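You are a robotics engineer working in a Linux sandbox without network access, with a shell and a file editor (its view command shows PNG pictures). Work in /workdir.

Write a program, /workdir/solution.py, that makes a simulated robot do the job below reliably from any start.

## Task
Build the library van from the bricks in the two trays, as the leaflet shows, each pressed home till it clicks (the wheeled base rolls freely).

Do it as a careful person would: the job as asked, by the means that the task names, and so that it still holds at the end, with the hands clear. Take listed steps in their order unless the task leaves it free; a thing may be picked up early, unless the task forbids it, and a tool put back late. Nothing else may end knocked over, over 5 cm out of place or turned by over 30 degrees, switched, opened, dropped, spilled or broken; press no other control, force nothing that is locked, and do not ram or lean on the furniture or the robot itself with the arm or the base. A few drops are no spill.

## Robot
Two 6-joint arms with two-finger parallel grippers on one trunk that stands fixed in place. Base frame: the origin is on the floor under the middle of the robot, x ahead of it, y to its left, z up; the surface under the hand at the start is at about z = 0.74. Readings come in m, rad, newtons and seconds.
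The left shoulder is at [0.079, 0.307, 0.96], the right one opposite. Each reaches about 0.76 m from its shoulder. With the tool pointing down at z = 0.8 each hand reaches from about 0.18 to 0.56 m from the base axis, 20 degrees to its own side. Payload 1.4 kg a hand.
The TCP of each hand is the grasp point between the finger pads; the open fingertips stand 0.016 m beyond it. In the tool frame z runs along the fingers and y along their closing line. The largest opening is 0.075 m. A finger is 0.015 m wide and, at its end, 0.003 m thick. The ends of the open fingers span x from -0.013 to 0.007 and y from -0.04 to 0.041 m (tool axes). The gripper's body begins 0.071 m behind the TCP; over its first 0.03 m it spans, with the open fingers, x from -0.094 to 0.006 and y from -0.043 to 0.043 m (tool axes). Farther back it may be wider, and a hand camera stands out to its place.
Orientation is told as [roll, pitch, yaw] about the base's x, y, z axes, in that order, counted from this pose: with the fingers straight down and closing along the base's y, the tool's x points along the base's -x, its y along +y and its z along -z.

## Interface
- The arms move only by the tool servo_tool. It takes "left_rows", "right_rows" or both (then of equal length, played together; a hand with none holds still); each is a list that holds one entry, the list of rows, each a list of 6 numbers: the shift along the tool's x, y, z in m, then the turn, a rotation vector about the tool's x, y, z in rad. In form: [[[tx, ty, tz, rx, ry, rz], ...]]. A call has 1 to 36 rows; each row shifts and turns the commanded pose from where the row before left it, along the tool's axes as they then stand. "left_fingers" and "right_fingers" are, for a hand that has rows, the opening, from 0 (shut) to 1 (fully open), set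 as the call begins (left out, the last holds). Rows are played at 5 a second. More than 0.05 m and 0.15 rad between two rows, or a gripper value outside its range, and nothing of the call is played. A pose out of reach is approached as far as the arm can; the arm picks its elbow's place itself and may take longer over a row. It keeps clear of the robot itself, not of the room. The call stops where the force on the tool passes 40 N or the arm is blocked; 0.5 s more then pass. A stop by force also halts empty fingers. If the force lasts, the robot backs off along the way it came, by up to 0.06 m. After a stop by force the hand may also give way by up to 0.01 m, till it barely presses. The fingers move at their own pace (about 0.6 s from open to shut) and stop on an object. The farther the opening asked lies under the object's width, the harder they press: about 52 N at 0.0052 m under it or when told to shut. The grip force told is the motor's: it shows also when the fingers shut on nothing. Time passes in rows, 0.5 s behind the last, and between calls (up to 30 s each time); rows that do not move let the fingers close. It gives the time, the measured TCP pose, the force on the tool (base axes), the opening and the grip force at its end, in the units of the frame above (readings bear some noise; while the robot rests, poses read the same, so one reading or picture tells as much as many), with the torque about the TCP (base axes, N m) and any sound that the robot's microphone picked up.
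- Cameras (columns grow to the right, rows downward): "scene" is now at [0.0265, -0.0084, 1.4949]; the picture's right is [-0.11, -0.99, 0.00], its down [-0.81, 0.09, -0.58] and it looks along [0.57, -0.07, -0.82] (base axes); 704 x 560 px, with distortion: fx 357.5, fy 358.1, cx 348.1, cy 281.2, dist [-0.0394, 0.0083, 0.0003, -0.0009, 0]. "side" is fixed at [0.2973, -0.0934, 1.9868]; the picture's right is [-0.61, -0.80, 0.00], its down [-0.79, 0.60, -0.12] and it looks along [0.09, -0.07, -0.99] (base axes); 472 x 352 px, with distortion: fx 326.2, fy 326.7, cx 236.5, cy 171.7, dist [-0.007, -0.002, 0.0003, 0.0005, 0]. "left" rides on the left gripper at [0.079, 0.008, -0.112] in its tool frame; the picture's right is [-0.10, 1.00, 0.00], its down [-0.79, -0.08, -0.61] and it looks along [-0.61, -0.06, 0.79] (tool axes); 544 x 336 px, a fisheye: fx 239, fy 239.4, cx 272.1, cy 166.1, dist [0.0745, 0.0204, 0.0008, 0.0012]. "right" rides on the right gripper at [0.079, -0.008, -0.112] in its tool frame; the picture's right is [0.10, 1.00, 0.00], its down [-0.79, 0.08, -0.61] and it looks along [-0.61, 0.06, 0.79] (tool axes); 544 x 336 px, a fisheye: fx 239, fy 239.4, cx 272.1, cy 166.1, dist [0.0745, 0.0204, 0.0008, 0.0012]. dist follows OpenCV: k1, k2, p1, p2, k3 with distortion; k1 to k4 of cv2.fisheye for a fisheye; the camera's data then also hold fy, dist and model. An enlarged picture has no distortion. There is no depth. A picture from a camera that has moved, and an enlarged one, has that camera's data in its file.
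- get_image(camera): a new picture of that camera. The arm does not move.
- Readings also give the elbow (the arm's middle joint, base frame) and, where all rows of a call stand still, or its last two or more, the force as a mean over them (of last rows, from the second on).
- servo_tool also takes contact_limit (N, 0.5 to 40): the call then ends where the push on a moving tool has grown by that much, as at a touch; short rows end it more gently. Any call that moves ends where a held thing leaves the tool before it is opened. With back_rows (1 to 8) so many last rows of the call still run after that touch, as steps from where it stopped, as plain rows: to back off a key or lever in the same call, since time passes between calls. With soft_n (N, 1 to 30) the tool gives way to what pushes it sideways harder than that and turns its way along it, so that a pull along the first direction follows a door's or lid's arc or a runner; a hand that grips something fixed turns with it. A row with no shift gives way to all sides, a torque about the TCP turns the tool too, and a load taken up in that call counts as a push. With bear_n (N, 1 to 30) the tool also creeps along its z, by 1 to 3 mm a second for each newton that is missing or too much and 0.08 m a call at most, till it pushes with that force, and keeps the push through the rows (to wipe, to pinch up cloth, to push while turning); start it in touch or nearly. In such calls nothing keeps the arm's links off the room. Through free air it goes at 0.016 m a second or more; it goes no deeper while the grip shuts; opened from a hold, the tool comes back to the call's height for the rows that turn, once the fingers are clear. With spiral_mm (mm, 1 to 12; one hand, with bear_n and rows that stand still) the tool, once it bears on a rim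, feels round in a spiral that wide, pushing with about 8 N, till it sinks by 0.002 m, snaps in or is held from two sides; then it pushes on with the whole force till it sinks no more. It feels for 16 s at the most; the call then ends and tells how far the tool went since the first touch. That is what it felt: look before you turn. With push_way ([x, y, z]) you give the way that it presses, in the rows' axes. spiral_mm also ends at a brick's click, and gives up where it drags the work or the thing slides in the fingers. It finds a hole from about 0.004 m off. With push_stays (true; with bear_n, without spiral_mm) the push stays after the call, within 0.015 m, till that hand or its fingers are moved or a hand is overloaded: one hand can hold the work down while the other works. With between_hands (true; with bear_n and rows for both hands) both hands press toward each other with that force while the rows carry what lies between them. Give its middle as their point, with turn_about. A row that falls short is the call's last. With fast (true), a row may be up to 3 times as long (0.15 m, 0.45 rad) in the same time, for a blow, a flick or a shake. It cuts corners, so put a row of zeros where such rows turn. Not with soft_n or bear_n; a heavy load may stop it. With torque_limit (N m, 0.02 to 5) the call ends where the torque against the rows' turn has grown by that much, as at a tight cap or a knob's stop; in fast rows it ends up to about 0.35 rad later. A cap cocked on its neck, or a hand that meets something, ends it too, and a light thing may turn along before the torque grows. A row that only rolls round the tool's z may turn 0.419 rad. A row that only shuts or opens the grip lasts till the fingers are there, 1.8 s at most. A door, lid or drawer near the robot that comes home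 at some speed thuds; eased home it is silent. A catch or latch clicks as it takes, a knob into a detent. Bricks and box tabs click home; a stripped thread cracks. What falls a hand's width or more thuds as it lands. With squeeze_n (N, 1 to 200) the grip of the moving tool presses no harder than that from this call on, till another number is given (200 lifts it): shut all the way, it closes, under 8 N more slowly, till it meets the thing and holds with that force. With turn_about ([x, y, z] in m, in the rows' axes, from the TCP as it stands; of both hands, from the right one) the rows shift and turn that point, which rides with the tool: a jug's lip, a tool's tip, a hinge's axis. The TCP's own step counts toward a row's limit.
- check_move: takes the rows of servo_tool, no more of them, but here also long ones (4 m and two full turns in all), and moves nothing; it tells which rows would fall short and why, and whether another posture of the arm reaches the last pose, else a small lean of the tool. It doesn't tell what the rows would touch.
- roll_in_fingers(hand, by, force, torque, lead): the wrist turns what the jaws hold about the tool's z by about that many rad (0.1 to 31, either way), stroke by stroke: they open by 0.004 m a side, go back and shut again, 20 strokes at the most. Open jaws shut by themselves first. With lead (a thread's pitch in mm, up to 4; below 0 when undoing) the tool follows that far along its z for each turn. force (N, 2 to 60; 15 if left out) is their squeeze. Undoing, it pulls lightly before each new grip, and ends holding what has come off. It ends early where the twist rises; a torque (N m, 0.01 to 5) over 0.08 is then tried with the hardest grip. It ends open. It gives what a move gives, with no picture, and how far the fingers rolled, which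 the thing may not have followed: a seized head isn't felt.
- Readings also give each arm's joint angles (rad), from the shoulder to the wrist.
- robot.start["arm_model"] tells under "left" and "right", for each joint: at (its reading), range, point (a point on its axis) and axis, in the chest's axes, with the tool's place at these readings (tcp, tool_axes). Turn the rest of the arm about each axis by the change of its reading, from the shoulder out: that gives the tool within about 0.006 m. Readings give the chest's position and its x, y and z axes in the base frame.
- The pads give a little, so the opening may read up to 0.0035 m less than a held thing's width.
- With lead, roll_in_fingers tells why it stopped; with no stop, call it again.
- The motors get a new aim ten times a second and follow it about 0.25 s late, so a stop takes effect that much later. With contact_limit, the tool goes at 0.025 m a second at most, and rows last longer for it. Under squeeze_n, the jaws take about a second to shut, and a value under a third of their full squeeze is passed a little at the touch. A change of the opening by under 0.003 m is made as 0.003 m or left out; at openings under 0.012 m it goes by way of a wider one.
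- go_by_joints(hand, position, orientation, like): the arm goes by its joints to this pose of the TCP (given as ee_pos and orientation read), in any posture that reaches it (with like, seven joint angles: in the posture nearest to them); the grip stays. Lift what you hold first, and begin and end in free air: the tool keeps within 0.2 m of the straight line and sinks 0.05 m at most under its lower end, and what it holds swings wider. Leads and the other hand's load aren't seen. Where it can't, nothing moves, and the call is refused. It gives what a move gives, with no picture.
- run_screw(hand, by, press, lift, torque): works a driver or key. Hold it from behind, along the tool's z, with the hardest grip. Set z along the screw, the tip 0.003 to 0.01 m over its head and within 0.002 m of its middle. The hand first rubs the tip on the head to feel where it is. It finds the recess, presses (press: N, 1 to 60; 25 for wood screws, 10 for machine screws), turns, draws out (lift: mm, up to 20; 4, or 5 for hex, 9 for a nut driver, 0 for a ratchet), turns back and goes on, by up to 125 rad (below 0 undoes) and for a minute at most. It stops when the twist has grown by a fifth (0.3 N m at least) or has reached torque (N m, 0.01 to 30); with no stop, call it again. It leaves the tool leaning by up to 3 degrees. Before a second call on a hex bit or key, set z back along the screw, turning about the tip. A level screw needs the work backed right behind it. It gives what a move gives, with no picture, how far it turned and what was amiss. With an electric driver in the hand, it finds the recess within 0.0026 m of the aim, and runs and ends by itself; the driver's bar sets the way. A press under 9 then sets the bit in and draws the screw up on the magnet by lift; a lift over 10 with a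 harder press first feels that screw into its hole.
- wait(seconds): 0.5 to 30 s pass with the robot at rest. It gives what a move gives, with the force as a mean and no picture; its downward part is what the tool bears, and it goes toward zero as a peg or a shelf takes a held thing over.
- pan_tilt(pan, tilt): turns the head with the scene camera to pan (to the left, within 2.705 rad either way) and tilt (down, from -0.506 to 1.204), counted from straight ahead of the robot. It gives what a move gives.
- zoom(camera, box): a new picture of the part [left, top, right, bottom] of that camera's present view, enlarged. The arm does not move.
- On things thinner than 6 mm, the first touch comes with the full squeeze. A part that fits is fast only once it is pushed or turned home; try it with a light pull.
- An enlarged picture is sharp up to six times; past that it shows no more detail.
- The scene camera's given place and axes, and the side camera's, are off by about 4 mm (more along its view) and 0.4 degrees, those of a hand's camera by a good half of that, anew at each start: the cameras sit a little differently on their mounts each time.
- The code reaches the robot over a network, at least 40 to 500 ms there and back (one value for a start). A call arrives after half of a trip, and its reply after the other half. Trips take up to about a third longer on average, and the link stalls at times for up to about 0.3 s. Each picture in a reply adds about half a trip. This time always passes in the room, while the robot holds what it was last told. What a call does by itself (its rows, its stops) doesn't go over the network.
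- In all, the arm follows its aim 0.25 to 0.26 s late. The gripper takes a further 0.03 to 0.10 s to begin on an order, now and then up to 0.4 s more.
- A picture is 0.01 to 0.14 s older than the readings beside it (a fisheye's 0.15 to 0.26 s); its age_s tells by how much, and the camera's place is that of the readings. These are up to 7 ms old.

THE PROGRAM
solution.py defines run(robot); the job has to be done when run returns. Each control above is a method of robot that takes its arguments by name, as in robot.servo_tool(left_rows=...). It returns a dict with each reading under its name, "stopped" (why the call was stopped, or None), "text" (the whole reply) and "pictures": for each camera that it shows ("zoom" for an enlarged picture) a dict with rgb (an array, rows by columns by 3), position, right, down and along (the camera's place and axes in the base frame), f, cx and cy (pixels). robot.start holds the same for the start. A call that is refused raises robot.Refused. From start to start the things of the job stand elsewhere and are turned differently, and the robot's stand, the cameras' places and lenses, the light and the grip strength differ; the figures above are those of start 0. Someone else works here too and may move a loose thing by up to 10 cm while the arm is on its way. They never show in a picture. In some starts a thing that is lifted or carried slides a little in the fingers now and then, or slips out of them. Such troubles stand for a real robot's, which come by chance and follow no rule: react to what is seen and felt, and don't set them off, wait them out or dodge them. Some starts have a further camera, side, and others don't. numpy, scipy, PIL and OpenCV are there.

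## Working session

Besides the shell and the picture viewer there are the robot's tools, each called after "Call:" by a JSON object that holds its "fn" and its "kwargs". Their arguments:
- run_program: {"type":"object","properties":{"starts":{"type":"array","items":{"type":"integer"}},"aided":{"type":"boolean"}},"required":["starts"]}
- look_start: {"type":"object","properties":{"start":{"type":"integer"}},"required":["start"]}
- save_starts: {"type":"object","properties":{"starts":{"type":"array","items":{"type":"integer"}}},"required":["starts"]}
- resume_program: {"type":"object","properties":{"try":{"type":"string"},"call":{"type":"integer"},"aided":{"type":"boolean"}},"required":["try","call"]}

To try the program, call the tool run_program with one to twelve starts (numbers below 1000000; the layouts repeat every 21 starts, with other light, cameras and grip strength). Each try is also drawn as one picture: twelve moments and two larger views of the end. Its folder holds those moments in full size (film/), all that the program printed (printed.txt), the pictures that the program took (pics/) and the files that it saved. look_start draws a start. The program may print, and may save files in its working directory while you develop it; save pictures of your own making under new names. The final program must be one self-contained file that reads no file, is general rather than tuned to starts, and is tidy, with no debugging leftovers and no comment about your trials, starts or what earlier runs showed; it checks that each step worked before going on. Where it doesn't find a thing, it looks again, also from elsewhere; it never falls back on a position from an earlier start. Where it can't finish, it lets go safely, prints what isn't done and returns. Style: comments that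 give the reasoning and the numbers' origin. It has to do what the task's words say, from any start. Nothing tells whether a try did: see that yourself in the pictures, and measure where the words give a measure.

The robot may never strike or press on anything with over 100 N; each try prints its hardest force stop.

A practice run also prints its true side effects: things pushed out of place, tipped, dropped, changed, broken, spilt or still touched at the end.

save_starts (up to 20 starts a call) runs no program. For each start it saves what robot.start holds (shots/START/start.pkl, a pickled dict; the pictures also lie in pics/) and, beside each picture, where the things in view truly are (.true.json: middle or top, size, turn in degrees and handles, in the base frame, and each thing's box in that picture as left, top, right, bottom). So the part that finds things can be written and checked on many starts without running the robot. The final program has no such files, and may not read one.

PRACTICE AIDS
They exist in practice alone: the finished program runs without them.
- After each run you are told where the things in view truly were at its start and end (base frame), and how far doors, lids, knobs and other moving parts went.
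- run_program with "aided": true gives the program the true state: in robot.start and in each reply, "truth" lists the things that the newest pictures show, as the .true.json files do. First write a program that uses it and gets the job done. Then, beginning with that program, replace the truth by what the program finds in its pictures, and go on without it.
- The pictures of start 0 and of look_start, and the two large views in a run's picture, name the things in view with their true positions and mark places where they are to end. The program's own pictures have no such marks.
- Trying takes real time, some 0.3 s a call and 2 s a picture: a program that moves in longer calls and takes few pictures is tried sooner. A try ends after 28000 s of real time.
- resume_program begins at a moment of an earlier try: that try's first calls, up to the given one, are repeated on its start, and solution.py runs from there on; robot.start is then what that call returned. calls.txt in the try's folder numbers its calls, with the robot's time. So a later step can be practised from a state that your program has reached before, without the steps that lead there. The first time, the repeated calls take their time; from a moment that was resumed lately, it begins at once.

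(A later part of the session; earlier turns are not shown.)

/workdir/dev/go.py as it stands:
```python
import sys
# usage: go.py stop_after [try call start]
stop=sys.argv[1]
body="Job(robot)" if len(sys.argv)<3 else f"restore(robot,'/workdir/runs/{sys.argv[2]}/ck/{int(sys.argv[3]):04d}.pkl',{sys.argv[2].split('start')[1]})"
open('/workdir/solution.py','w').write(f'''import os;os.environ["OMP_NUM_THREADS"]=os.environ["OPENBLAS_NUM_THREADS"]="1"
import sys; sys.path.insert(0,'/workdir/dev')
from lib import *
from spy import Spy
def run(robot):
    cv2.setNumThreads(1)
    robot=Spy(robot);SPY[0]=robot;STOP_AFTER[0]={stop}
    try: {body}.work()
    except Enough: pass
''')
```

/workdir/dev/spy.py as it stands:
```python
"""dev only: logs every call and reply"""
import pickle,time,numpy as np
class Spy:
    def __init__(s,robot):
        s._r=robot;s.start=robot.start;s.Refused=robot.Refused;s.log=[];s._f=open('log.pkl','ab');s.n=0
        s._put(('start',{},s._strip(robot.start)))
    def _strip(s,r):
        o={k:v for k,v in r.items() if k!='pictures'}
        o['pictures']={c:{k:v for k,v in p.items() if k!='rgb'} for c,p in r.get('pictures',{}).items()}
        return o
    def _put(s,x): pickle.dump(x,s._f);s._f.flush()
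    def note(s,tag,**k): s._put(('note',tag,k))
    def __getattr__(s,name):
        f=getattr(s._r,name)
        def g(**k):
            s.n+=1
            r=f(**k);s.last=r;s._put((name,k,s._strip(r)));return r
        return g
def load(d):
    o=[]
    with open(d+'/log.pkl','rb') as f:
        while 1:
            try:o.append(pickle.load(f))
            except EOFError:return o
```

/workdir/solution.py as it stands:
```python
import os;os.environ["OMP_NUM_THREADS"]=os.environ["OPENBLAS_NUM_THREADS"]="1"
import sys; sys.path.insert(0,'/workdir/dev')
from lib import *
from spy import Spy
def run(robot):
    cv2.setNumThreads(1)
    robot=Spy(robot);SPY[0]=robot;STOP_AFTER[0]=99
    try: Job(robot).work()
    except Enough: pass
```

View /tmp/w.png

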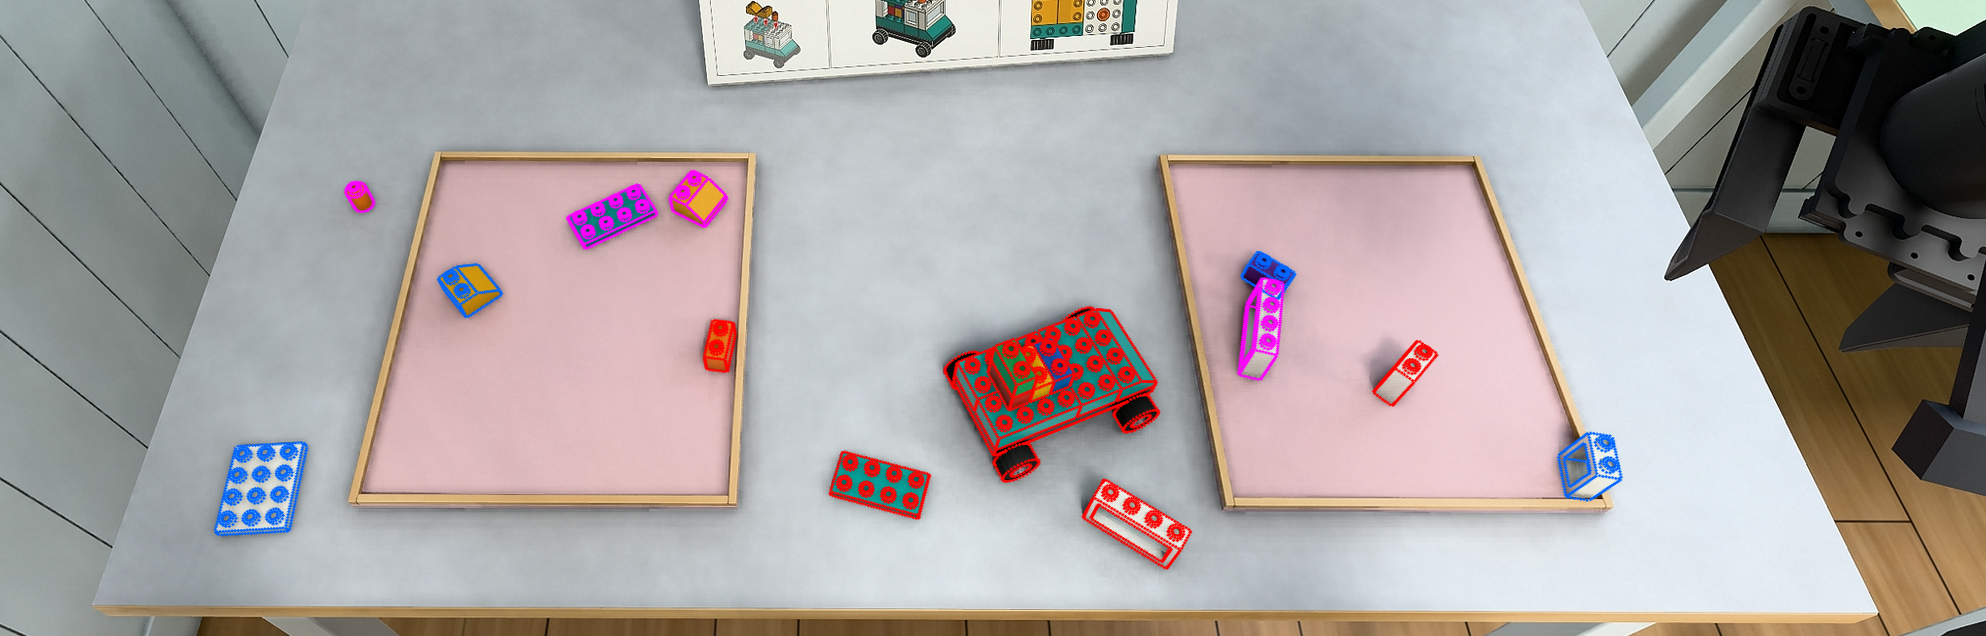

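```bash
cd /workdir && python dev/build.py /tmp/sol.py; python dev/go.py 99; df -h /workdir | tail -1
```

```text
/dev/vda        252G  9.0G   73G  12% /
Traceback (most recent call last):
  File "/workdir/dev/build.py", line 11, in <module>
    sub('                part.score = fit.score\n','')
    ~~~^^^^^^^^^^^^^^^^^^^^^^^^^^^^^^^^^^^^^^^^^^^^^^^
  File "/workdir/dev/build.py", line 10, in sub
    assert s.count(a)==1,(a,s.count(a)); s=s.replace(a,b)
           ^^^^^^^^^^^^^
AssertionError: ('                part.score = fit.score\n', 0)
```

Call:
{"fn": "run_program", "kwargs": {"starts": [106,107,108,109,113,115,116,119,121,122,123,124]}}

```text
start 106: the program crashed; ended at 344 s after 165 calls; force stops 0; side effects: none; picture: runs/033_start106/film.png
truly, at the start (base frame, m): black wheeled base middle [0.48, -0.037, 0.758], turned 158.0 degrees; teal two-by-four brick middle [0.669, -0.353, 0.758], turned 177.0 degrees; teal two-by-four brick middle [0.476, -0.413, 0.758], turned 104.0 degrees; teal two-by-four brick middle [0.644, -0.049, 0.752], turned -73.0 degrees; teal two-by-four sloped brick middle [0.352, -0.147, 0.752], turned -48.0 degrees; red one-by-two brick middle [0.576, 0.06, 0.752], turned 20.0 degrees; yellow one-by-two brick middle [0.703, 0.364, 0.752], turned -130.0 degrees; blue one-by-two brick middle [0.592, 0.158, 0.758], turned 80.0 degrees; green one-by-two brick middle [0.641, -0.188, 0.752], turned -40.0 degrees; purple one-by-two brick middle [0.623, -0.421, 0.758], turned -64.0 degrees; orange one-by-two brick middle [0.366, 0.073, 0.752], turned 24.0 degrees; white one-by-two window frame middle [0.33, -0.334, 0.761], turned 108.0 degrees; white one-by-two window frame middle [0.337, -0.384,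 0.761], turned -118.0 degrees; white one-by-four window frame middle [0.331, -0.242, 0.761], turned -89.0 degrees; white one-by-four window frame middle [0.437, -0.149, 0.761], turned 14.0 degrees; teal two-by-four building plate middle [0.549, 0.309, 0.751], turned -7.0 degrees
truly, at the end (base frame, m): black wheeled base middle [0.403, -0.155, 0.758], turned -67.0 degrees; teal two-by-four brick middle [0.405, -0.119, 0.784], turned 113.0 degrees; teal two-by-four brick middle [0.376, -0.132, 0.784], turned -67.0 degrees; teal two-by-four brick middle [0.644, -0.049, 0.752], turned -73.0 degrees; teal two-by-four sloped brick middle [0.538, -0.198, 0.752], turned -73.0 degrees; red one-by-two brick middle [0.576, 0.06, 0.752], turned 20.0 degrees; yellow one-by-two brick middle [0.703, 0.364, 0.752], turned -130.0 degrees; blue one-by-two brick middle [0.592, 0.158, 0.758], turned 80.0 degrees; green one-by-two brick middle [0.641, -0.188, 0.752], turned -40.0 degrees; purple one-by-two brick middle [0.623, -0.421, 0.758], turned -64.0 degrees; orange one-by-two brick middle [0.366, 0.073, 0.752], turned 24.0 degrees; white one-by-two window frame middle [0.33, -0.334, 0.761], turned 108.0 degrees; white one-by-two window frame middle [0.337, -0.384, 0.761], turned -118.0 degrees; white one-by-four window frame middle [0.331, -0.242, 0.761], turned -89.0 degrees; white one-by-four window frame middle [0.46, -0.317, 0.767], turned -178.0 degrees; teal two-by-four building plate middle [0.549, 0.309, 0.751], turned -7.0 degrees
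Traceback (most recent call last):
  File "solution.py", line 8, in run
    try: Job(robot).work()
         ~~~~~~~~~~~~~~~^^
  File "/workdir/src/90_run.py", line 147, in work
    done = self.step()
  File "/workdir/src/90_run.py", line 134, in step
    self.advance(slot, self.parts_for(slot))
    ~~~~~~~~~~~~^^^^^^^^^^^^^^^^^^^^^^^^^^^^
  File "/workdir/src/80_mount.py", line 394, in advance
    return self.mount(slot)
           ~~~~~~~~~~^^^^^^
  File "/workdir/src/80_mount.py", line 372, in mount
    self.latch()
    ~~~~~~~~~~^^
  File "/workdir/src/80_mount.py", line 325, in latch
    self.press_on(self.mounted[index], *place)
    ~~~~~~~~~~~~~^^^^^^^^^^^^^^^^^^^^^^^^^^^^^
  File "/workdir/src/80_mount.py", line 288, in press_on
    self.travel(hand, hand.joints_for(van.frame @ tool @ clear), opening)
    ~~~~~~~~~~~^^^^^^^^^^^^^^^^^^^^^^^^^^^^^^^^^^^^^^^^^^^^^^^^^^^^^^^^^^
  File "/workdir/src/60_work.py", line 57, in travel
    openings = [hand.opening] + [fingers] * (fingers is not None and abs(fingers - hand.opening) > 5 * MM)
                                ~~~~~~~~~~^~~~~~~~~~~~~~~~~~~~~~~~~~~~~~~~~~~~~~~~~~~~~~~~~~~~~~~~~~~~~~~~
TypeError: can't multiply sequence by non-int of type 'numpy.bool'

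start 107: the program crashed; ended at 379 s after 179 calls; force stops 0; side effects: none; picture: runs/033_start107/film.png
truly, at the start (base frame, m): black wheeled base middle [0.463, 0.006, 0.758], turned -157.0 degrees; teal two-by-four brick middle [0.54, -0.123, 0.752], turned -123.0 degrees; teal two-by-four brick middle [0.298, -0.518, 0.752], turned 3.0 degrees; teal two-by-four brick middle [0.653, -0.009, 0.752], turned 72.0 degrees; teal two-by-four sloped brick middle [0.315, -0.09, 0.752], turned 2.0 degrees; red one-by-two brick middle [0.459, 0.25, 0.758], turned -22.0 degrees; yellow one-by-two brick middle [0.49, 0.477, 0.752], turned 81.0 degrees; blue one-by-two brick middle [0.435, 0.325, 0.758], turned -174.0 degrees; green one-by-two brick middle [0.436, -0.458, 0.752], turned -101.0 degrees; purple one-by-two brick middle [0.58, -0.036, 0.752], turned 76.0 degrees; orange one-by-two brick middle [0.333, 0.201, 0.758], turned -31.0 degrees; white one-by-two window frame middle [0.43, -0.092, 0.761], turned 16.0 degrees; white one-by-two window frame middle [0.324, -0.471, 0.761], turned 151.0 degrees; white one-by-four window frame middle [0.554, -0.286, 0.767], turned -86.0 degrees; white one-by-four window frame middle [0.386, -0.289, 0.767], turned 96.0 degrees; teal two-by-four building plate middle [0.581, 0.369, 0.751], turned 81.0 degrees
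truly, at the end (base frame, m): black wheeled base middle [0.353, 0.063, 0.758], turned 50.0 degrees; teal two-by-four brick middle [0.386, 0.077, 0.784], turned -130.0 degrees; teal two-by-four brick middle [0.362, 0.098, 0.784], turned 50.0 degrees; teal two-by-four brick middle [0.653, -0.009, 0.752], turned 72.0 degrees; teal two-by-four sloped brick middle [0.315, -0.09, 0.752], turned 2.0 degrees; red one-by-two brick middle [0.459, 0.25, 0.758], turned -22.0 degrees; yellow one-by-two brick middle [0.49, 0.477, 0.752], turned 81.0 degrees; blue one-by-two brick middle [0.435, 0.325, 0.758], turned -174.0 degrees; green one-by-two brick middle [0.436, -0.458, 0.752], turned -101.0 degrees; purple one-by-two brick middle [0.58, -0.036, 0.752], turned 76.0 degrees; orange one-by-two brick middle [0.333, 0.201, 0.758], turned -31.0 degrees; white one-by-two window frame middle [0.43, -0.092, 0.761], turned 16.0 degrees; white one-by-two window frame middle [0.324, -0.471, 0.761], turned 151.0 degrees; white one-by-four window frame middle [0.554, -0.286, 0.767], turned -86.0 degrees; white one-by-four window frame middle [0.386, -0.289, 0.767], turned 96.0 degrees; teal two-by-four building plate middle [0.581, 0.369, 0.751], turned 81.0 degrees
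Traceback (most recent call last):
  File "solution.py", line 8, in run
    try: Job(robot).work()
         ~~~~~~~~~~~~~~~^^
  File "/workdir/src/90_run.py", line 147, in work
    done = self.step()
  File "/workdir/src/90_run.py", line 134, in step
    self.advance(slot, self.parts_for(slot))
    ~~~~~~~~~~~~^^^^^^^^^^^^^^^^^^^^^^^^^^^^
  File "/workdir/src/80_mount.py", line 394, in advance
    return self.mount(slot)
           ~~~~~~~~~~^^^^^^
  File "/workdir/src/80_mount.py", line 372, in mount
    self.latch()
    ~~~~~~~~~~^^
  File "/workdir/src/80_mount.py", line 325, in latch
    self.press_on(self.mounted[index], *place)
    ~~~~~~~~~~~~~^^^^^^^^^^^^^^^^^^^^^^^^^^^^^
  File "/workdir/src/80_mount.py", line 288, in press_on
    self.travel(hand, hand.joints_for(van.frame @ tool @ clear), opening)
    ~~~~~~~~~~~^^^^^^^^^^^^^^^^^^^^^^^^^^^^^^^^^^^^^^^^^^^^^^^^^^^^^^^^^^
  File "/workdir/src/60_work.py", line 57, in travel
    openings = [hand.opening] + [fingers] * (fingers is not None and abs(fingers - hand.opening) > 5 * MM)
                                ~~~~~~~~~~^~~~~~~~~~~~~~~~~~~~~~~~~~~~~~~~~~~~~~~~~~~~~~~~~~~~~~~~~~~~~~~~
TypeError: can't multiply sequence by non-int of type 'numpy.bool'

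start 108: the program crashed; ended at 248 s after 122 calls; force stops 0; side effects: none; picture: runs/033_start108/film.png
truly, at the start (base frame, m): black wheeled base middle [0.51, 0.001, 0.758], turned -91.0 degrees; teal two-by-four brick middle [0.285, -0.397, 0.752], turned -103.0 degrees; teal two-by-four brick middle [0.576, -0.271, 0.758], turned 135.0 degrees; teal two-by-four brick middle [0.382, -0.026, 0.752], turned 30.0 degrees; teal two-by-four sloped brick middle [0.495, -0.118, 0.752], turned 162.0 degrees; red one-by-two brick middle [0.573, 0.391, 0.758], turned -9.0 degrees; yellow one-by-two brick middle [0.51, 0.373, 0.758], turned -24.0 degrees; blue one-by-two brick middle [0.617, 0.083, 0.752], turned 75.0 degrees; green one-by-two brick middle [0.387, 0.041, 0.752], turned 15.0 degrees; purple one-by-two brick middle [0.575, -0.423, 0.758], turned -24.0 degrees; orange one-by-two brick middle [0.341, 0.36, 0.758], turned -35.0 degrees; white one-by-two window frame middle [0.313, -0.005, 0.761], turned 120.0 degrees; white one-by-two window frame middle [0.28, -0.173, 0.761], turned -123.0 degrees; white one-by-four window frame middle [0.609, -0.068, 0.761], turned -17.0 degrees; white one-by-four window frame middle [0.468, -0.313, 0.767], turned -58.0 degrees; teal two-by-four building plate middle [0.544, 0.492, 0.745], turned -149.0 degrees
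truly, at the end (base frame, m): black wheeled base middle [0.349, -0.128, 0.758], turned -57.0 degrees; teal two-by-four brick middle [0.38, -0.146, 0.784], turned -57.0 degrees; teal two-by-four brick middle [0.576, -0.271, 0.758], turned 135.0 degrees; teal two-by-four brick middle [0.353, -0.163, 0.784], turned -57.0 degrees; teal two-by-four sloped brick middle [0.495, -0.118, 0.752], turned 162.0 degrees; red one-by-two brick middle [0.573, 0.391, 0.758], turned -9.0 degrees; yellow one-by-two brick middle [0.51, 0.373, 0.758], turned -24.0 degrees; blue one-by-two brick middle [0.617, 0.083, 0.752], turned 75.0 degrees; green one-by-two brick middle [0.387, 0.041, 0.752], turned 15.0 degrees; purple one-by-two brick middle [0.575, -0.423, 0.758], turned -24.0 degrees; orange one-by-two brick middle [0.341, 0.36, 0.758], turned -35.0 degrees; white one-by-two window frame middle [0.313, -0.005, 0.761], turned 120.0 degrees; white one-by-two window frame middle [0.28, -0.173, 0.761], turned -123.0 degrees; white one-by-four window frame middle [0.609, -0.068, 0.761], turned -17.0 degrees; white one-by-four window frame middle [0.468, -0.313, 0.767], turned -58.0 degrees; teal two-by-four building plate middle [0.544, 0.492, 0.745], turned -149.0 degrees
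Traceback (most recent call last):
  File "solution.py", line 8, in run
    try: Job(robot).work()
         ~~~~~~~~~~~~~~~^^
  File "/workdir/src/90_run.py", line 147, in work
    done = self.step()
  File "/workdir/src/90_run.py", line 134, in step
    self.advance(slot, self.parts_for(slot))
    ~~~~~~~~~~~~^^^^^^^^^^^^^^^^^^^^^^^^^^^^
  File "/workdir/src/80_mount.py", line 394, in advance
    return self.mount(slot)
           ~~~~~~~~~~^^^^^^
  File "/workdir/src/80_mount.py", line 372, in mount
    self.latch()
    ~~~~~~~~~~^^
  File "/workdir/src/80_mount.py", line 325, in latch
    self.press_on(self.mounted[index], *place)
    ~~~~~~~~~~~~~^^^^^^^^^^^^^^^^^^^^^^^^^^^^^
  File "/workdir/src/80_mount.py", line 288, in press_on
    self.travel(hand, hand.joints_for(van.frame @ tool @ clear), opening)
    ~~~~~~~~~~~^^^^^^^^^^^^^^^^^^^^^^^^^^^^^^^^^^^^^^^^^^^^^^^^^^^^^^^^^^
  File "/workdir/src/60_work.py", line 57, in travel
    openings = [hand.opening] + [fingers] * (fingers is not None and abs(fingers - hand.opening) > 5 * MM)
                                ~~~~~~~~~~^~~~~~~~~~~~~~~~~~~~~~~~~~~~~~~~~~~~~~~~~~~~~~~~~~~~~~~~~~~~~~~~
TypeError: can't multiply sequence by non-int of type 'numpy.bool'

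start 109: the program crashed; ended at 434 s after 184 calls; force stops 0; side effects: none; picture: runs/033_start109/film.png
truly, at the start (base frame, m): black wheeled base middle [0.548, -0.062, 0.758], turned 174.0 degrees; teal two-by-four brick middle [0.602, -0.461, 0.758], turned 32.0 degrees; teal two-by-four brick middle [0.564, -0.173, 0.752], turned 98.0 degrees; teal two-by-four brick middle [0.288, 0.106, 0.752], turned -153.0 degrees; teal two-by-four sloped brick middle [0.295, -0.425, 0.752], turned -170.0 degrees; red one-by-two brick middle [0.543, 0.444, 0.752], turned -97.0 degrees; yellow one-by-two brick middle [0.609, 0.309, 0.758], turned 178.0 degrees; blue one-by-two brick middle [0.502, 0.18, 0.758], turned -134.0 degrees; green one-by-two brick middle [0.418, -0.148, 0.752], turned -51.0 degrees; purple one-by-two brick middle [0.452, -0.441, 0.758], turned -59.0 degrees; orange one-by-two brick middle [0.635, 0.272, 0.758], turned -83.0 degrees; white one-by-two window frame middle [0.499, -0.182, 0.761], turned 59.0 degrees; white one-by-two window frame middle [0.261, -0.309, 0.761], turned 30.0 degrees; white one-by-four window frame middle [0.573, -0.334, 0.767], turned -8.0 degrees; white one-by-four window frame middle [0.605, -0.286, 0.767], turned -162.0 degrees; teal two-by-four building plate middle [0.367, 0.475, 0.745], turned 154.0 degrees
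truly, at the end (base frame, m): black wheeled base middle [0.378, -0.145, 0.758], turned -63.0 degrees; teal two-by-four brick middle [0.602, -0.461, 0.758], turned 32.0 degrees; teal two-by-four brick middle [0.407, -0.166, 0.784], turned 117.0 degrees; teal two-by-four brick middle [0.378, -0.181, 0.784], turned -64.0 degrees; teal two-by-four sloped brick middle [0.295, -0.425, 0.752], turned -170.0 degrees; red one-by-two brick middle [0.543, 0.444, 0.752], turned -97.0 degrees; yellow one-by-two brick middle [0.609, 0.309, 0.758], turned 178.0 degrees; blue one-by-two brick middle [0.502, 0.18, 0.758], turned -134.0 degrees; green one-by-two brick middle [0.416, -0.301, 0.758], turned 78.0 degrees; purple one-by-two brick middle [0.452, -0.441, 0.758], turned -59.0 degrees; orange one-by-two brick middle [0.635, 0.272, 0.758], turned -83.0 degrees; white one-by-two window frame middle [0.499, -0.182, 0.761], turned 59.0 degrees; white one-by-two window frame middle [0.261, -0.309, 0.761], turned 30.0 degrees; white one-by-four window frame middle [0.573, -0.334, 0.767], turned -8.0 degrees; white one-by-four window frame middle [0.605, -0.286, 0.767], turned -162.0 degrees; teal two-by-four building plate middle [0.367, 0.475, 0.745], turned 154.0 degrees
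Starting the step anew: the teal brick 2x4 is not where it was.
Traceback (most recent call last):
  File "solution.py", line 8, in run
    try: Job(robot).work()
         ~~~~~~~~~~~~~~~^^
  File "/workdir/src/90_run.py", line 147, in work
    done = self.step()
  File "/workdir/src/90_run.py", line 134, in step
    self.advance(slot, self.parts_for(slot))
    ~~~~~~~~~~~~^^^^^^^^^^^^^^^^^^^^^^^^^^^^
  File "/workdir/src/80_mount.py", line 394, in advance
    return self.mount(slot)
           ~~~~~~~~~~^^^^^^
  File "/workdir/src/80_mount.py", line 372, in mount
    self.latch()
    ~~~~~~~~~~^^
  File "/workdir/src/80_mount.py", line 325, in latch
    self.press_on(self.mounted[index], *place)
    ~~~~~~~~~~~~~^^^^^^^^^^^^^^^^^^^^^^^^^^^^^
  File "/workdir/src/80_mount.py", line 288, in press_on
    self.travel(hand, hand.joints_for(van.frame @ tool @ clear), opening)
    ~~~~~~~~~~~^^^^^^^^^^^^^^^^^^^^^^^^^^^^^^^^^^^^^^^^^^^^^^^^^^^^^^^^^^
  File "/workdir/src/60_work.py", line 57, in travel
    openings = [hand.opening] + [fingers] * (fingers is not None and abs(fingers - hand.opening) > 5 * MM)
                                ~~~~~~~~~~^~~~~~~~~~~~~~~~~~~~~~~~~~~~~~~~~~~~~~~~~~~~~~~~~~~~~~~~~~~~~~~~
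TypeError: can't multiply sequence by non-int of type 'numpy.bool'

start 113: the program crashed; ended at 338 s after 168 calls; force stops 0; side effects: none; picture: runs/033_start113/film.png
truly, at the start (base frame, m): black wheeled base middle [0.58, 0.006, 0.758], turned 165.0 degrees; teal two-by-four brick middle [0.553, -0.528, 0.752], turned -28.0 degrees; teal two-by-four brick middle [0.646, -0.339, 0.758], turned -79.0 degrees; teal two-by-four brick middle [0.609, 0.338, 0.758], turned -76.0 degrees; teal two-by-four sloped brick middle [0.43, 0.005, 0.752], turned -179.0 degrees; red one-by-two brick middle [0.68, 0.4, 0.758], turned -156.0 degrees; yellow one-by-two brick middle [0.575, 0.253, 0.758], turned -77.0 degrees; blue one-by-two brick middle [0.374, 0.374, 0.752], turned 158.0 degrees; green one-by-two brick middle [0.432, -0.215, 0.758], turned 148.0 degrees; purple one-by-two brick middle [0.431, -0.354, 0.758], turned 78.0 degrees; orange one-by-two brick middle [0.56, 0.407, 0.758], turned 169.0 degrees; white one-by-two window frame middle [0.531, -0.088, 0.761], turned 141.0 degrees; white one-by-two window frame middle [0.361, -0.37, 0.761], turned 89.0 degrees; white one-by-four window frame middle [0.576, -0.32, 0.767], turned -174.0 degrees; white one-by-four window frame middle [0.701, 0.011, 0.761], turned -57.0 degrees; teal two-by-four building plate middle [0.595, 0.133, 0.745], turned -115.0 degrees
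truly, at the end (base frame, m): black wheeled base middle [0.476, 0.313, 0.764], turned 90.0 degrees; teal two-by-four brick middle [0.493, 0.281, 0.79], turned -90.0 degrees; teal two-by-four brick middle [0.646, -0.339, 0.758], turned -79.0 degrees; teal two-by-four brick middle [0.461, 0.281, 0.79], turned -90.0 degrees; teal two-by-four sloped brick middle [0.43, 0.005, 0.752], turned -179.0 degrees; red one-by-two brick middle [0.68, 0.4, 0.758], turned -156.0 degrees; yellow one-by-two brick middle [0.575, 0.253, 0.758], turned -77.0 degrees; blue one-by-two brick middle [0.374, 0.374, 0.752], turned 158.0 degrees; green one-by-two brick middle [0.432, -0.215, 0.758], turned 148.0 degrees; purple one-by-two brick middle [0.431, -0.354, 0.758], turned 78.0 degrees; orange one-by-two brick middle [0.56, 0.407, 0.758], turned 169.0 degrees; white one-by-two window frame middle [0.531, -0.088, 0.761], turned 141.0 degrees; white one-by-two window frame middle [0.361, -0.37, 0.761], turned 89.0 degrees; white one-by-four window frame middle [0.576, -0.32, 0.767], turned -174.0 degrees; white one-by-four window frame middle [0.701, 0.011, 0.761], turned -57.0 degrees; teal two-by-four building plate middle [0.595, 0.133, 0.745], turned -115.0 degrees
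Traceback (most recent call last):
  File "solution.py", line 8, in run
    try: Job(robot).work()
         ~~~~~~~~~~~~~~~^^
  File "/workdir/src/90_run.py", line 147, in work
    done = self.step()
  File "/workdir/src/90_run.py", line 134, in step
    self.advance(slot, self.parts_for(slot))
    ~~~~~~~~~~~~^^^^^^^^^^^^^^^^^^^^^^^^^^^^
  File "/workdir/src/80_mount.py", line 394, in advance
    return self.mount(slot)
           ~~~~~~~~~~^^^^^^
  File "/workdir/src/80_mount.py", line 372, in mount
    self.latch()
    ~~~~~~~~~~^^
  File "/workdir/src/80_mount.py", line 325, in latch
    self.press_on(self.mounted[index], *place)
    ~~~~~~~~~~~~~^^^^^^^^^^^^^^^^^^^^^^^^^^^^^
  File "/workdir/src/80_mount.py", line 288, in press_on
    self.travel(hand, hand.joints_for(van.frame @ tool @ clear), opening)
    ~~~~~~~~~~~^^^^^^^^^^^^^^^^^^^^^^^^^^^^^^^^^^^^^^^^^^^^^^^^^^^^^^^^^^
  File "/workdir/src/60_work.py", line 57, in travel
    openings = [hand.opening] + [fingers] * (fingers is not None and abs(fingers - hand.opening) > 5 * MM)
                                ~~~~~~~~~~^~~~~~~~~~~~~~~~~~~~~~~~~~~~~~~~~~~~~~~~~~~~~~~~~~~~~~~~~~~~~~~~
TypeError: can't multiply sequence by non-int of type 'numpy.bool'

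start 115: the program crashed; ended at 352 s after 162 calls; force stops 0; side effects: none; picture: runs/033_start115/film.png
truly, at the start (base frame, m): black wheeled base middle [0.525, 0.053, 0.758], turned 10.0 degrees; teal two-by-four brick middle [0.582, -0.355, 0.758], turned -175.0 degrees; teal two-by-four brick middle [0.5, -0.435, 0.752], turned -113.0 degrees; teal two-by-four brick middle [0.367, -0.011, 0.752], turned 83.0 degrees; teal two-by-four sloped brick middle [0.655, 0.004, 0.752], turned 10.0 degrees; red one-by-two brick middle [0.37, 0.539, 0.752], turned 9.0 degrees; yellow one-by-two brick middle [0.542, 0.278, 0.758], turned 175.0 degrees; blue one-by-two brick middle [0.631, 0.441, 0.758], turned 74.0 degrees; green one-by-two brick middle [0.391, -0.465, 0.752], turned -125.0 degrees; purple one-by-two brick middle [0.654, -0.066, 0.752], turned 169.0 degrees; orange one-by-two brick middle [0.324, 0.469, 0.752], turned -77.0 degrees; white one-by-two window frame middle [0.548, -0.312, 0.767], turned 179.0 degrees; white one-by-two window frame middle [0.449, -0.236, 0.767], turned -2.0 degrees; white one-by-four window frame middle [0.453, -0.188, 0.767], turned -9.0 degrees; white one-by-four window frame middle [0.507, -0.051, 0.761], turned 175.0 degrees; teal two-by-four building plate middle [0.464, 0.573, 0.745], turned 29.0 degrees
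truly, at the end (base frame, m): black wheeled base middle [0.392, 0.118, 0.758], turned -119.0 degrees; teal two-by-four brick middle [0.582, -0.355, 0.758], turned -175.0 degrees; teal two-by-four brick middle [0.422, 0.138, 0.784], turned -119.0 degrees; teal two-by-four brick middle [0.394, 0.153, 0.784], turned -119.0 degrees; teal two-by-four sloped brick middle [0.655, 0.004, 0.752], turned 10.0 degrees; red one-by-two brick middle [0.37, 0.539, 0.752], turned 9.0 degrees; yellow one-by-two brick middle [0.542, 0.278, 0.758], turned 175.0 degrees; blue one-by-two brick middle [0.631, 0.441, 0.758], turned 74.0 degrees; green one-by-two brick middle [0.391, -0.465, 0.752], turned -125.0 degrees; purple one-by-two brick middle [0.654, -0.066, 0.752], turned 169.0 degrees; orange one-by-two brick middle [0.324, 0.469, 0.752], turned -77.0 degrees; white one-by-two window frame middle [0.548, -0.312, 0.767], turned 179.0 degrees; white one-by-two window frame middle [0.449, -0.236, 0.767], turned -2.0 degrees; white one-by-four window frame middle [0.453, -0.188, 0.767], turned -9.0 degrees; white one-by-four window frame middle [0.507, -0.051, 0.761], turned 175.0 degrees; teal two-by-four building plate middle [0.464, 0.573, 0.745], turned 29.0 degrees
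Traceback (most recent call last):
  File "solution.py", line 8, in run
    try: Job(robot).work()
         ~~~~~~~~~~~~~~~^^
  File "/workdir/src/90_run.py", line 147, in work
    done = self.step()
  File "/workdir/src/90_run.py", line 134, in step
    self.advance(slot, self.parts_for(slot))
    ~~~~~~~~~~~~^^^^^^^^^^^^^^^^^^^^^^^^^^^^
  File "/workdir/src/80_mount.py", line 394, in advance
    return self.mount(slot)
           ~~~~~~~~~~^^^^^^
  File "/workdir/src/80_mount.py", line 372, in mount
    self.latch()
    ~~~~~~~~~~^^
  File "/workdir/src/80_mount.py", line 325, in latch
    self.press_on(self.mounted[index], *place)
    ~~~~~~~~~~~~~^^^^^^^^^^^^^^^^^^^^^^^^^^^^^
  File "/workdir/src/80_mount.py", line 288, in press_on
    self.travel(hand, hand.joints_for(van.frame @ tool @ clear), opening)
    ~~~~~~~~~~~^^^^^^^^^^^^^^^^^^^^^^^^^^^^^^^^^^^^^^^^^^^^^^^^^^^^^^^^^^
  File "/workdir/src/60_work.py", line 57, in travel
    openings = [hand.opening] + [fingers] * (fingers is not None and abs(fingers - hand.opening) > 5 * MM)
                                ~~~~~~~~~~^~~~~~~~~~~~~~~~~~~~~~~~~~~~~~~~~~~~~~~~~~~~~~~~~~~~~~~~~~~~~~~~
TypeError: can't multiply sequence by non-int of type 'numpy.bool'

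start 116: the program crashed; ended at 870 s after 421 calls; force stops 0; side effects: none; picture: runs/033_start116/film.png
truly, at the start (base frame, m): black wheeled base middle [0.58, -0.123, 0.758], turned 158.0 degrees; teal two-by-four brick middle [0.59, -0.433, 0.758], turned 141.0 degrees; teal two-by-four brick middle [0.509, -0.321, 0.758], turned -96.0 degrees; teal two-by-four brick middle [0.412, -0.028, 0.752], turned 114.0 degrees; teal two-by-four sloped brick middle [0.595, -0.323, 0.758], turned -113.0 degrees; red one-by-two brick middle [0.532, 0.284, 0.758], turned 103.0 degrees; yellow one-by-two brick middle [0.332, -0.069, 0.752], turned 155.0 degrees; blue one-by-two brick middle [0.427, 0.376, 0.752], turned -152.0 degrees; green one-by-two brick middle [0.546, -0.507, 0.758], turned 1.0 degrees; purple one-by-two brick middle [0.393, -0.203, 0.752], turned -160.0 degrees; orange one-by-two brick middle [0.288, 0.05, 0.752], turned 169.0 degrees; white one-by-two window frame middle [0.396, -0.144, 0.761], turned -30.0 degrees; white one-by-two window frame middle [0.301, -0.576, 0.761], turned -140.0 degrees; white one-by-four window frame middle [0.464, -0.199, 0.761], turned -82.0 degrees; white one-by-four window frame middle [0.485, -0.449, 0.767], turned 146.0 degrees; teal two-by-four building plate middle [0.554, 0.159, 0.751], turned 24.0 degrees
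truly, at the end (base frame, m): black wheeled base middle [0.367, -0.15, 0.758], turned -64.0 degrees; teal two-by-four brick middle [0.374, -0.164, 0.784], turned 26.0 degrees; teal two-by-four brick middle [0.339, -0.128, 0.784], turned 116.0 degrees; teal two-by-four brick middle [0.368, -0.114, 0.784], turned 116.0 degrees; teal two-by-four sloped brick middle [0.388, -0.193, 0.784], turned -64.0 degrees; red one-by-two brick middle [0.35, -0.114, 0.803], turned 26.0 degrees; yellow one-by-two brick middle [0.357, -0.128, 0.803], turned 25.0 degrees; blue one-by-two brick middle [0.427, 0.376, 0.752], turned -152.0 degrees; green one-by-two brick middle [0.546, -0.507, 0.758], turned 1.0 degrees; purple one-by-two brick middle [0.413, -0.363, 0.758], turned -165.0 degrees; orange one-by-two brick middle [0.288, 0.05, 0.752], turned 169.0 degrees; white one-by-two window frame middle [0.413, -0.305, 0.767], turned -16.0 degrees; white one-by-two window frame middle [0.301, -0.576, 0.761], turned -140.0 degrees; white one-by-four window frame middle [0.398, -0.425, 0.767], turned -121.0 degrees; white one-by-four window frame middle [0.485, -0.449, 0.767], turned 146.0 degrees; teal two-by-four building plate middle [0.554, 0.159, 0.751], turned 24.0 degrees
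Traceback (most recent call last):
  File "solution.py", line 8, in run
    try: Job(robot).work()
         ~~~~~~~~~~~~~~~^^
  File "/workdir/src/90_run.py", line 147, in work
    done = self.step()
  File "/workdir/src/90_run.py", line 134, in step
    self.advance(slot, self.parts_for(slot))
    ~~~~~~~~~~~~^^^^^^^^^^^^^^^^^^^^^^^^^^^^
  File "/workdir/src/80_mount.py", line 394, in advance
    return self.mount(slot)
           ~~~~~~~~~~^^^^^^
  File "/workdir/src/80_mount.py", line 372, in mount
    self.latch()
    ~~~~~~~~~~^^
  File "/workdir/src/80_mount.py", line 325, in latch
    self.press_on(self.mounted[index], *place)
    ~~~~~~~~~~~~~^^^^^^^^^^^^^^^^^^^^^^^^^^^^^
  File "/workdir/src/80_mount.py", line 288, in press_on
    self.travel(hand, hand.joints_for(van.frame @ tool @ clear), opening)
    ~~~~~~~~~~~^^^^^^^^^^^^^^^^^^^^^^^^^^^^^^^^^^^^^^^^^^^^^^^^^^^^^^^^^^
  File "/workdir/src/60_work.py", line 57, in travel
    openings = [hand.opening] + [fingers] * (fingers is not None and abs(fingers - hand.opening) > 5 * MM)
                                ~~~~~~~~~~^~~~~~~~~~~~~~~~~~~~~~~~~~~~~~~~~~~~~~~~~~~~~~~~~~~~~~~~~~~~~~~~
TypeError: can't multiply sequence by non-int of type 'numpy.bool'

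start 119: the program crashed; ended at 759 s after 395 calls; force stops 0; side effects: none; picture: runs/033_start119/film.png
truly, at the start (base frame, m): black wheeled base middle [0.559, -0.065, 0.758], turned 93.0 degrees; teal two-by-four brick middle [0.398, -0.483, 0.758], turned 147.0 degrees; teal two-by-four brick middle [0.57, -0.313, 0.758], turned -178.0 degrees; teal two-by-four brick middle [0.325, 0.238, 0.752], turned 179.0 degrees; teal two-by-four sloped brick middle [0.457, -0.137, 0.752], turned -84.0 degrees; red one-by-two brick middle [0.41, 0.254, 0.758], turned -5.0 degrees; yellow one-by-two brick middle [0.614, 0.26, 0.758], turned -12.0 degrees; blue one-by-two brick middle [0.572, 0.297, 0.758], turned -77.0 degrees; green one-by-two brick middle [0.374, -0.143, 0.752], turned 99.0 degrees; purple one-by-two brick middle [0.594, -0.413, 0.758], turned 58.0 degrees; orange one-by-two brick middle [0.341, 0.374, 0.752], turned 141.0 degrees; white one-by-two window frame middle [0.473, -0.2, 0.761], turned -165.0 degrees; white one-by-two window frame middle [0.445, -0.594, 0.761], turned 166.0 degrees; white one-by-four window frame middle [0.527, -0.403, 0.767], turned -132.0 degrees; white one-by-four window frame middle [0.313, -0.412, 0.761], turned 81.0 degrees; teal two-by-four building plate middle [0.567, 0.111, 0.751], turned -127.0 degrees
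truly, at the end (base frame, m): black wheeled base middle [0.396, -0.155, 0.758], turned 114.0 degrees; teal two-by-four brick middle [0.394, -0.19, 0.784], turned 114.0 degrees; teal two-by-four brick middle [0.389, -0.14, 0.784], turned -156.0 degrees; teal two-by-four brick middle [0.423, -0.178, 0.784], turned -66.0 degrees; teal two-by-four sloped brick middle [0.376, -0.111, 0.784], turned 114.0 degrees; red one-by-two brick middle [0.412, -0.191, 0.803], turned 24.0 degrees; yellow one-by-two brick middle [0.614, 0.26, 0.758], turned -12.0 degrees; blue one-by-two brick middle [0.572, 0.297, 0.758], turned -77.0 degrees; green one-by-two brick middle [0.414, -0.315, 0.758], turned -75.0 degrees; purple one-by-two brick middle [0.594, -0.413, 0.758], turned 58.0 degrees; orange one-by-two brick middle [0.341, 0.374, 0.752], turned 141.0 degrees; white one-by-two window frame middle [0.357, -0.032, 0.761], turned -30.0 degrees; white one-by-two window frame middle [0.445, -0.594, 0.761], turned 166.0 degrees; white one-by-four window frame middle [0.527, -0.403, 0.767], turned -132.0 degrees; white one-by-four window frame middle [0.313, -0.412, 0.761], turned 81.0 degrees; teal two-by-four building plate middle [0.567, 0.111, 0.751], turned -127.0 degrees
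Traceback (most recent call last):
  File "solution.py", line 8, in run
    try: Job(robot).work()
         ~~~~~~~~~~~~~~~^^
  File "/workdir/src/90_run.py", line 147, in work
    done = self.step()
  File "/workdir/src/90_run.py", line 134, in step
    self.advance(slot, self.parts_for(slot))
    ~~~~~~~~~~~~^^^^^^^^^^^^^^^^^^^^^^^^^^^^
  File "/workdir/src/80_mount.py", line 394, in advance
    return self.mount(slot)
           ~~~~~~~~~~^^^^^^
  File "/workdir/src/80_mount.py", line 372, in mount
    self.latch()
    ~~~~~~~~~~^^
  File "/workdir/src/80_mount.py", line 325, in latch
    self.press_on(self.mounted[index], *place)
    ~~~~~~~~~~~~~^^^^^^^^^^^^^^^^^^^^^^^^^^^^^
  File "/workdir/src/80_mount.py", line 288, in press_on
    self.travel(hand, hand.joints_for(van.frame @ tool @ clear), opening)
    ~~~~~~~~~~~^^^^^^^^^^^^^^^^^^^^^^^^^^^^^^^^^^^^^^^^^^^^^^^^^^^^^^^^^^
  File "/workdir/src/60_work.py", line 57, in travel
    openings = [hand.opening] + [fingers] * (fingers is not None and abs(fingers - hand.opening) > 5 * MM)
                                ~~~~~~~~~~^~~~~~~~~~~~~~~~~~~~~~~~~~~~~~~~~~~~~~~~~~~~~~~~~~~~~~~~~~~~~~~~
TypeError: can't multiply sequence by non-int of type 'numpy.bool'

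start 121: the program crashed; ended at 425 s after 195 calls; force stops 0; side effects: none; picture: runs/033_start121/film.png
truly, at the start (base frame, m): black wheeled base middle [0.534, -0.041, 0.758], turned 73.0 degrees; teal two-by-four brick middle [0.604, -0.231, 0.752], turned 96.0 degrees; teal two-by-four brick middle [0.444, -0.198, 0.752], turned 51.0 degrees; teal two-by-four brick middle [0.453, 0.207, 0.758], turned 64.0 degrees; teal two-by-four sloped brick middle [0.664, -0.168, 0.752], turned -172.0 degrees; red one-by-two brick middle [0.659, 0.029, 0.752], turned 22.0 degrees; yellow one-by-two brick middle [0.403, 0.125, 0.758], turned 164.0 degrees; blue one-by-two brick middle [0.635, 0.195, 0.758], turned -94.0 degrees; green one-by-two brick middle [0.539, -0.519, 0.758], turned 91.0 degrees; purple one-by-two brick middle [0.359, -0.108, 0.752], turned -73.0 degrees; orange one-by-two brick middle [0.491, 0.429, 0.752], turned 44.0 degrees; white one-by-two window frame middle [0.411, -0.518, 0.767], turned -171.0 degrees; white one-by-two window frame middle [0.646, -0.387, 0.767], turned 82.0 degrees; white one-by-four window frame middle [0.521, -0.18, 0.761], turned -148.0 degrees; white one-by-four window frame middle [0.342, -0.207, 0.761], turned 172.0 degrees; teal two-by-four building plate middle [0.316, 0.139, 0.745], turned 81.0 degrees
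truly, at the end (base frame, m): black wheeled base middle [0.395, -0.17, 0.758], turned -68.0 degrees; teal two-by-four brick middle [0.604, -0.231, 0.752], turned 96.0 degrees; teal two-by-four brick middle [0.368, -0.147, 0.784], turned 112.0 degrees; teal two-by-four brick middle [0.398, -0.135, 0.784], turned 112.0 degrees; teal two-by-four sloped brick middle [0.664, -0.168, 0.752], turned -172.0 degrees; red one-by-two brick middle [0.659, 0.029, 0.752], turned 22.0 degrees; yellow one-by-two brick middle [0.403, 0.125, 0.758], turned 165.0 degrees; blue one-by-two brick middle [0.635, 0.195, 0.758], turned -94.0 degrees; green one-by-two brick middle [0.539, -0.519, 0.758], turned 91.0 degrees; purple one-by-two brick middle [0.344, -0.273, 0.752], turned -120.0 degrees; orange one-by-two brick middle [0.491, 0.429, 0.752], turned 44.0 degrees; white one-by-two window frame middle [0.411, -0.518, 0.767], turned -171.0 degrees; white one-by-two window frame middle [0.646, -0.387, 0.767], turned 82.0 degrees; white one-by-four window frame middle [0.521, -0.18, 0.761], turned -148.0 degrees; white one-by-four window frame middle [0.433, -0.422, 0.767], turned 150.0 degrees; teal two-by-four building plate middle [0.316, 0.139, 0.745], turned 81.0 degrees
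Traceback (most recent call last):
  File "solution.py", line 8, in run
    try: Job(robot).work()
         ~~~~~~~~~~~~~~~^^
  File "/workdir/src/90_run.py", line 147, in work
    done = self.step()
  File "/workdir/src/90_run.py", line 134, in step
    self.advance(slot, self.parts_for(slot))
    ~~~~~~~~~~~~^^^^^^^^^^^^^^^^^^^^^^^^^^^^
  File "/workdir/src/80_mount.py", line 394, in advance
    return self.mount(slot)
           ~~~~~~~~~~^^^^^^
  File "/workdir/src/80_mount.py", line 372, in mount
    self.latch()
    ~~~~~~~~~~^^
  File "/workdir/src/80_mount.py", line 325, in latch
    self.press_on(self.mounted[index], *place)
    ~~~~~~~~~~~~~^^^^^^^^^^^^^^^^^^^^^^^^^^^^^
  File "/workdir/src/80_mount.py", line 288, in press_on
    self.travel(hand, hand.joints_for(van.frame @ tool @ clear), opening)
    ~~~~~~~~~~~^^^^^^^^^^^^^^^^^^^^^^^^^^^^^^^^^^^^^^^^^^^^^^^^^^^^^^^^^^
  File "/workdir/src/60_work.py", line 57, in travel
    openings = [hand.opening] + [fingers] * (fingers is not None and abs(fingers - hand.opening) > 5 * MM)
                                ~~~~~~~~~~^~~~~~~~~~~~~~~~~~~~~~~~~~~~~~~~~~~~~~~~~~~~~~~~~~~~~~~~~~~~~~~~
TypeError: can't multiply sequence by non-int of type 'numpy.bool'

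start 122: the program crashed; ended at 350 s after 168 calls; force stops 0; side effects: none; picture: runs/033_start122/film.png
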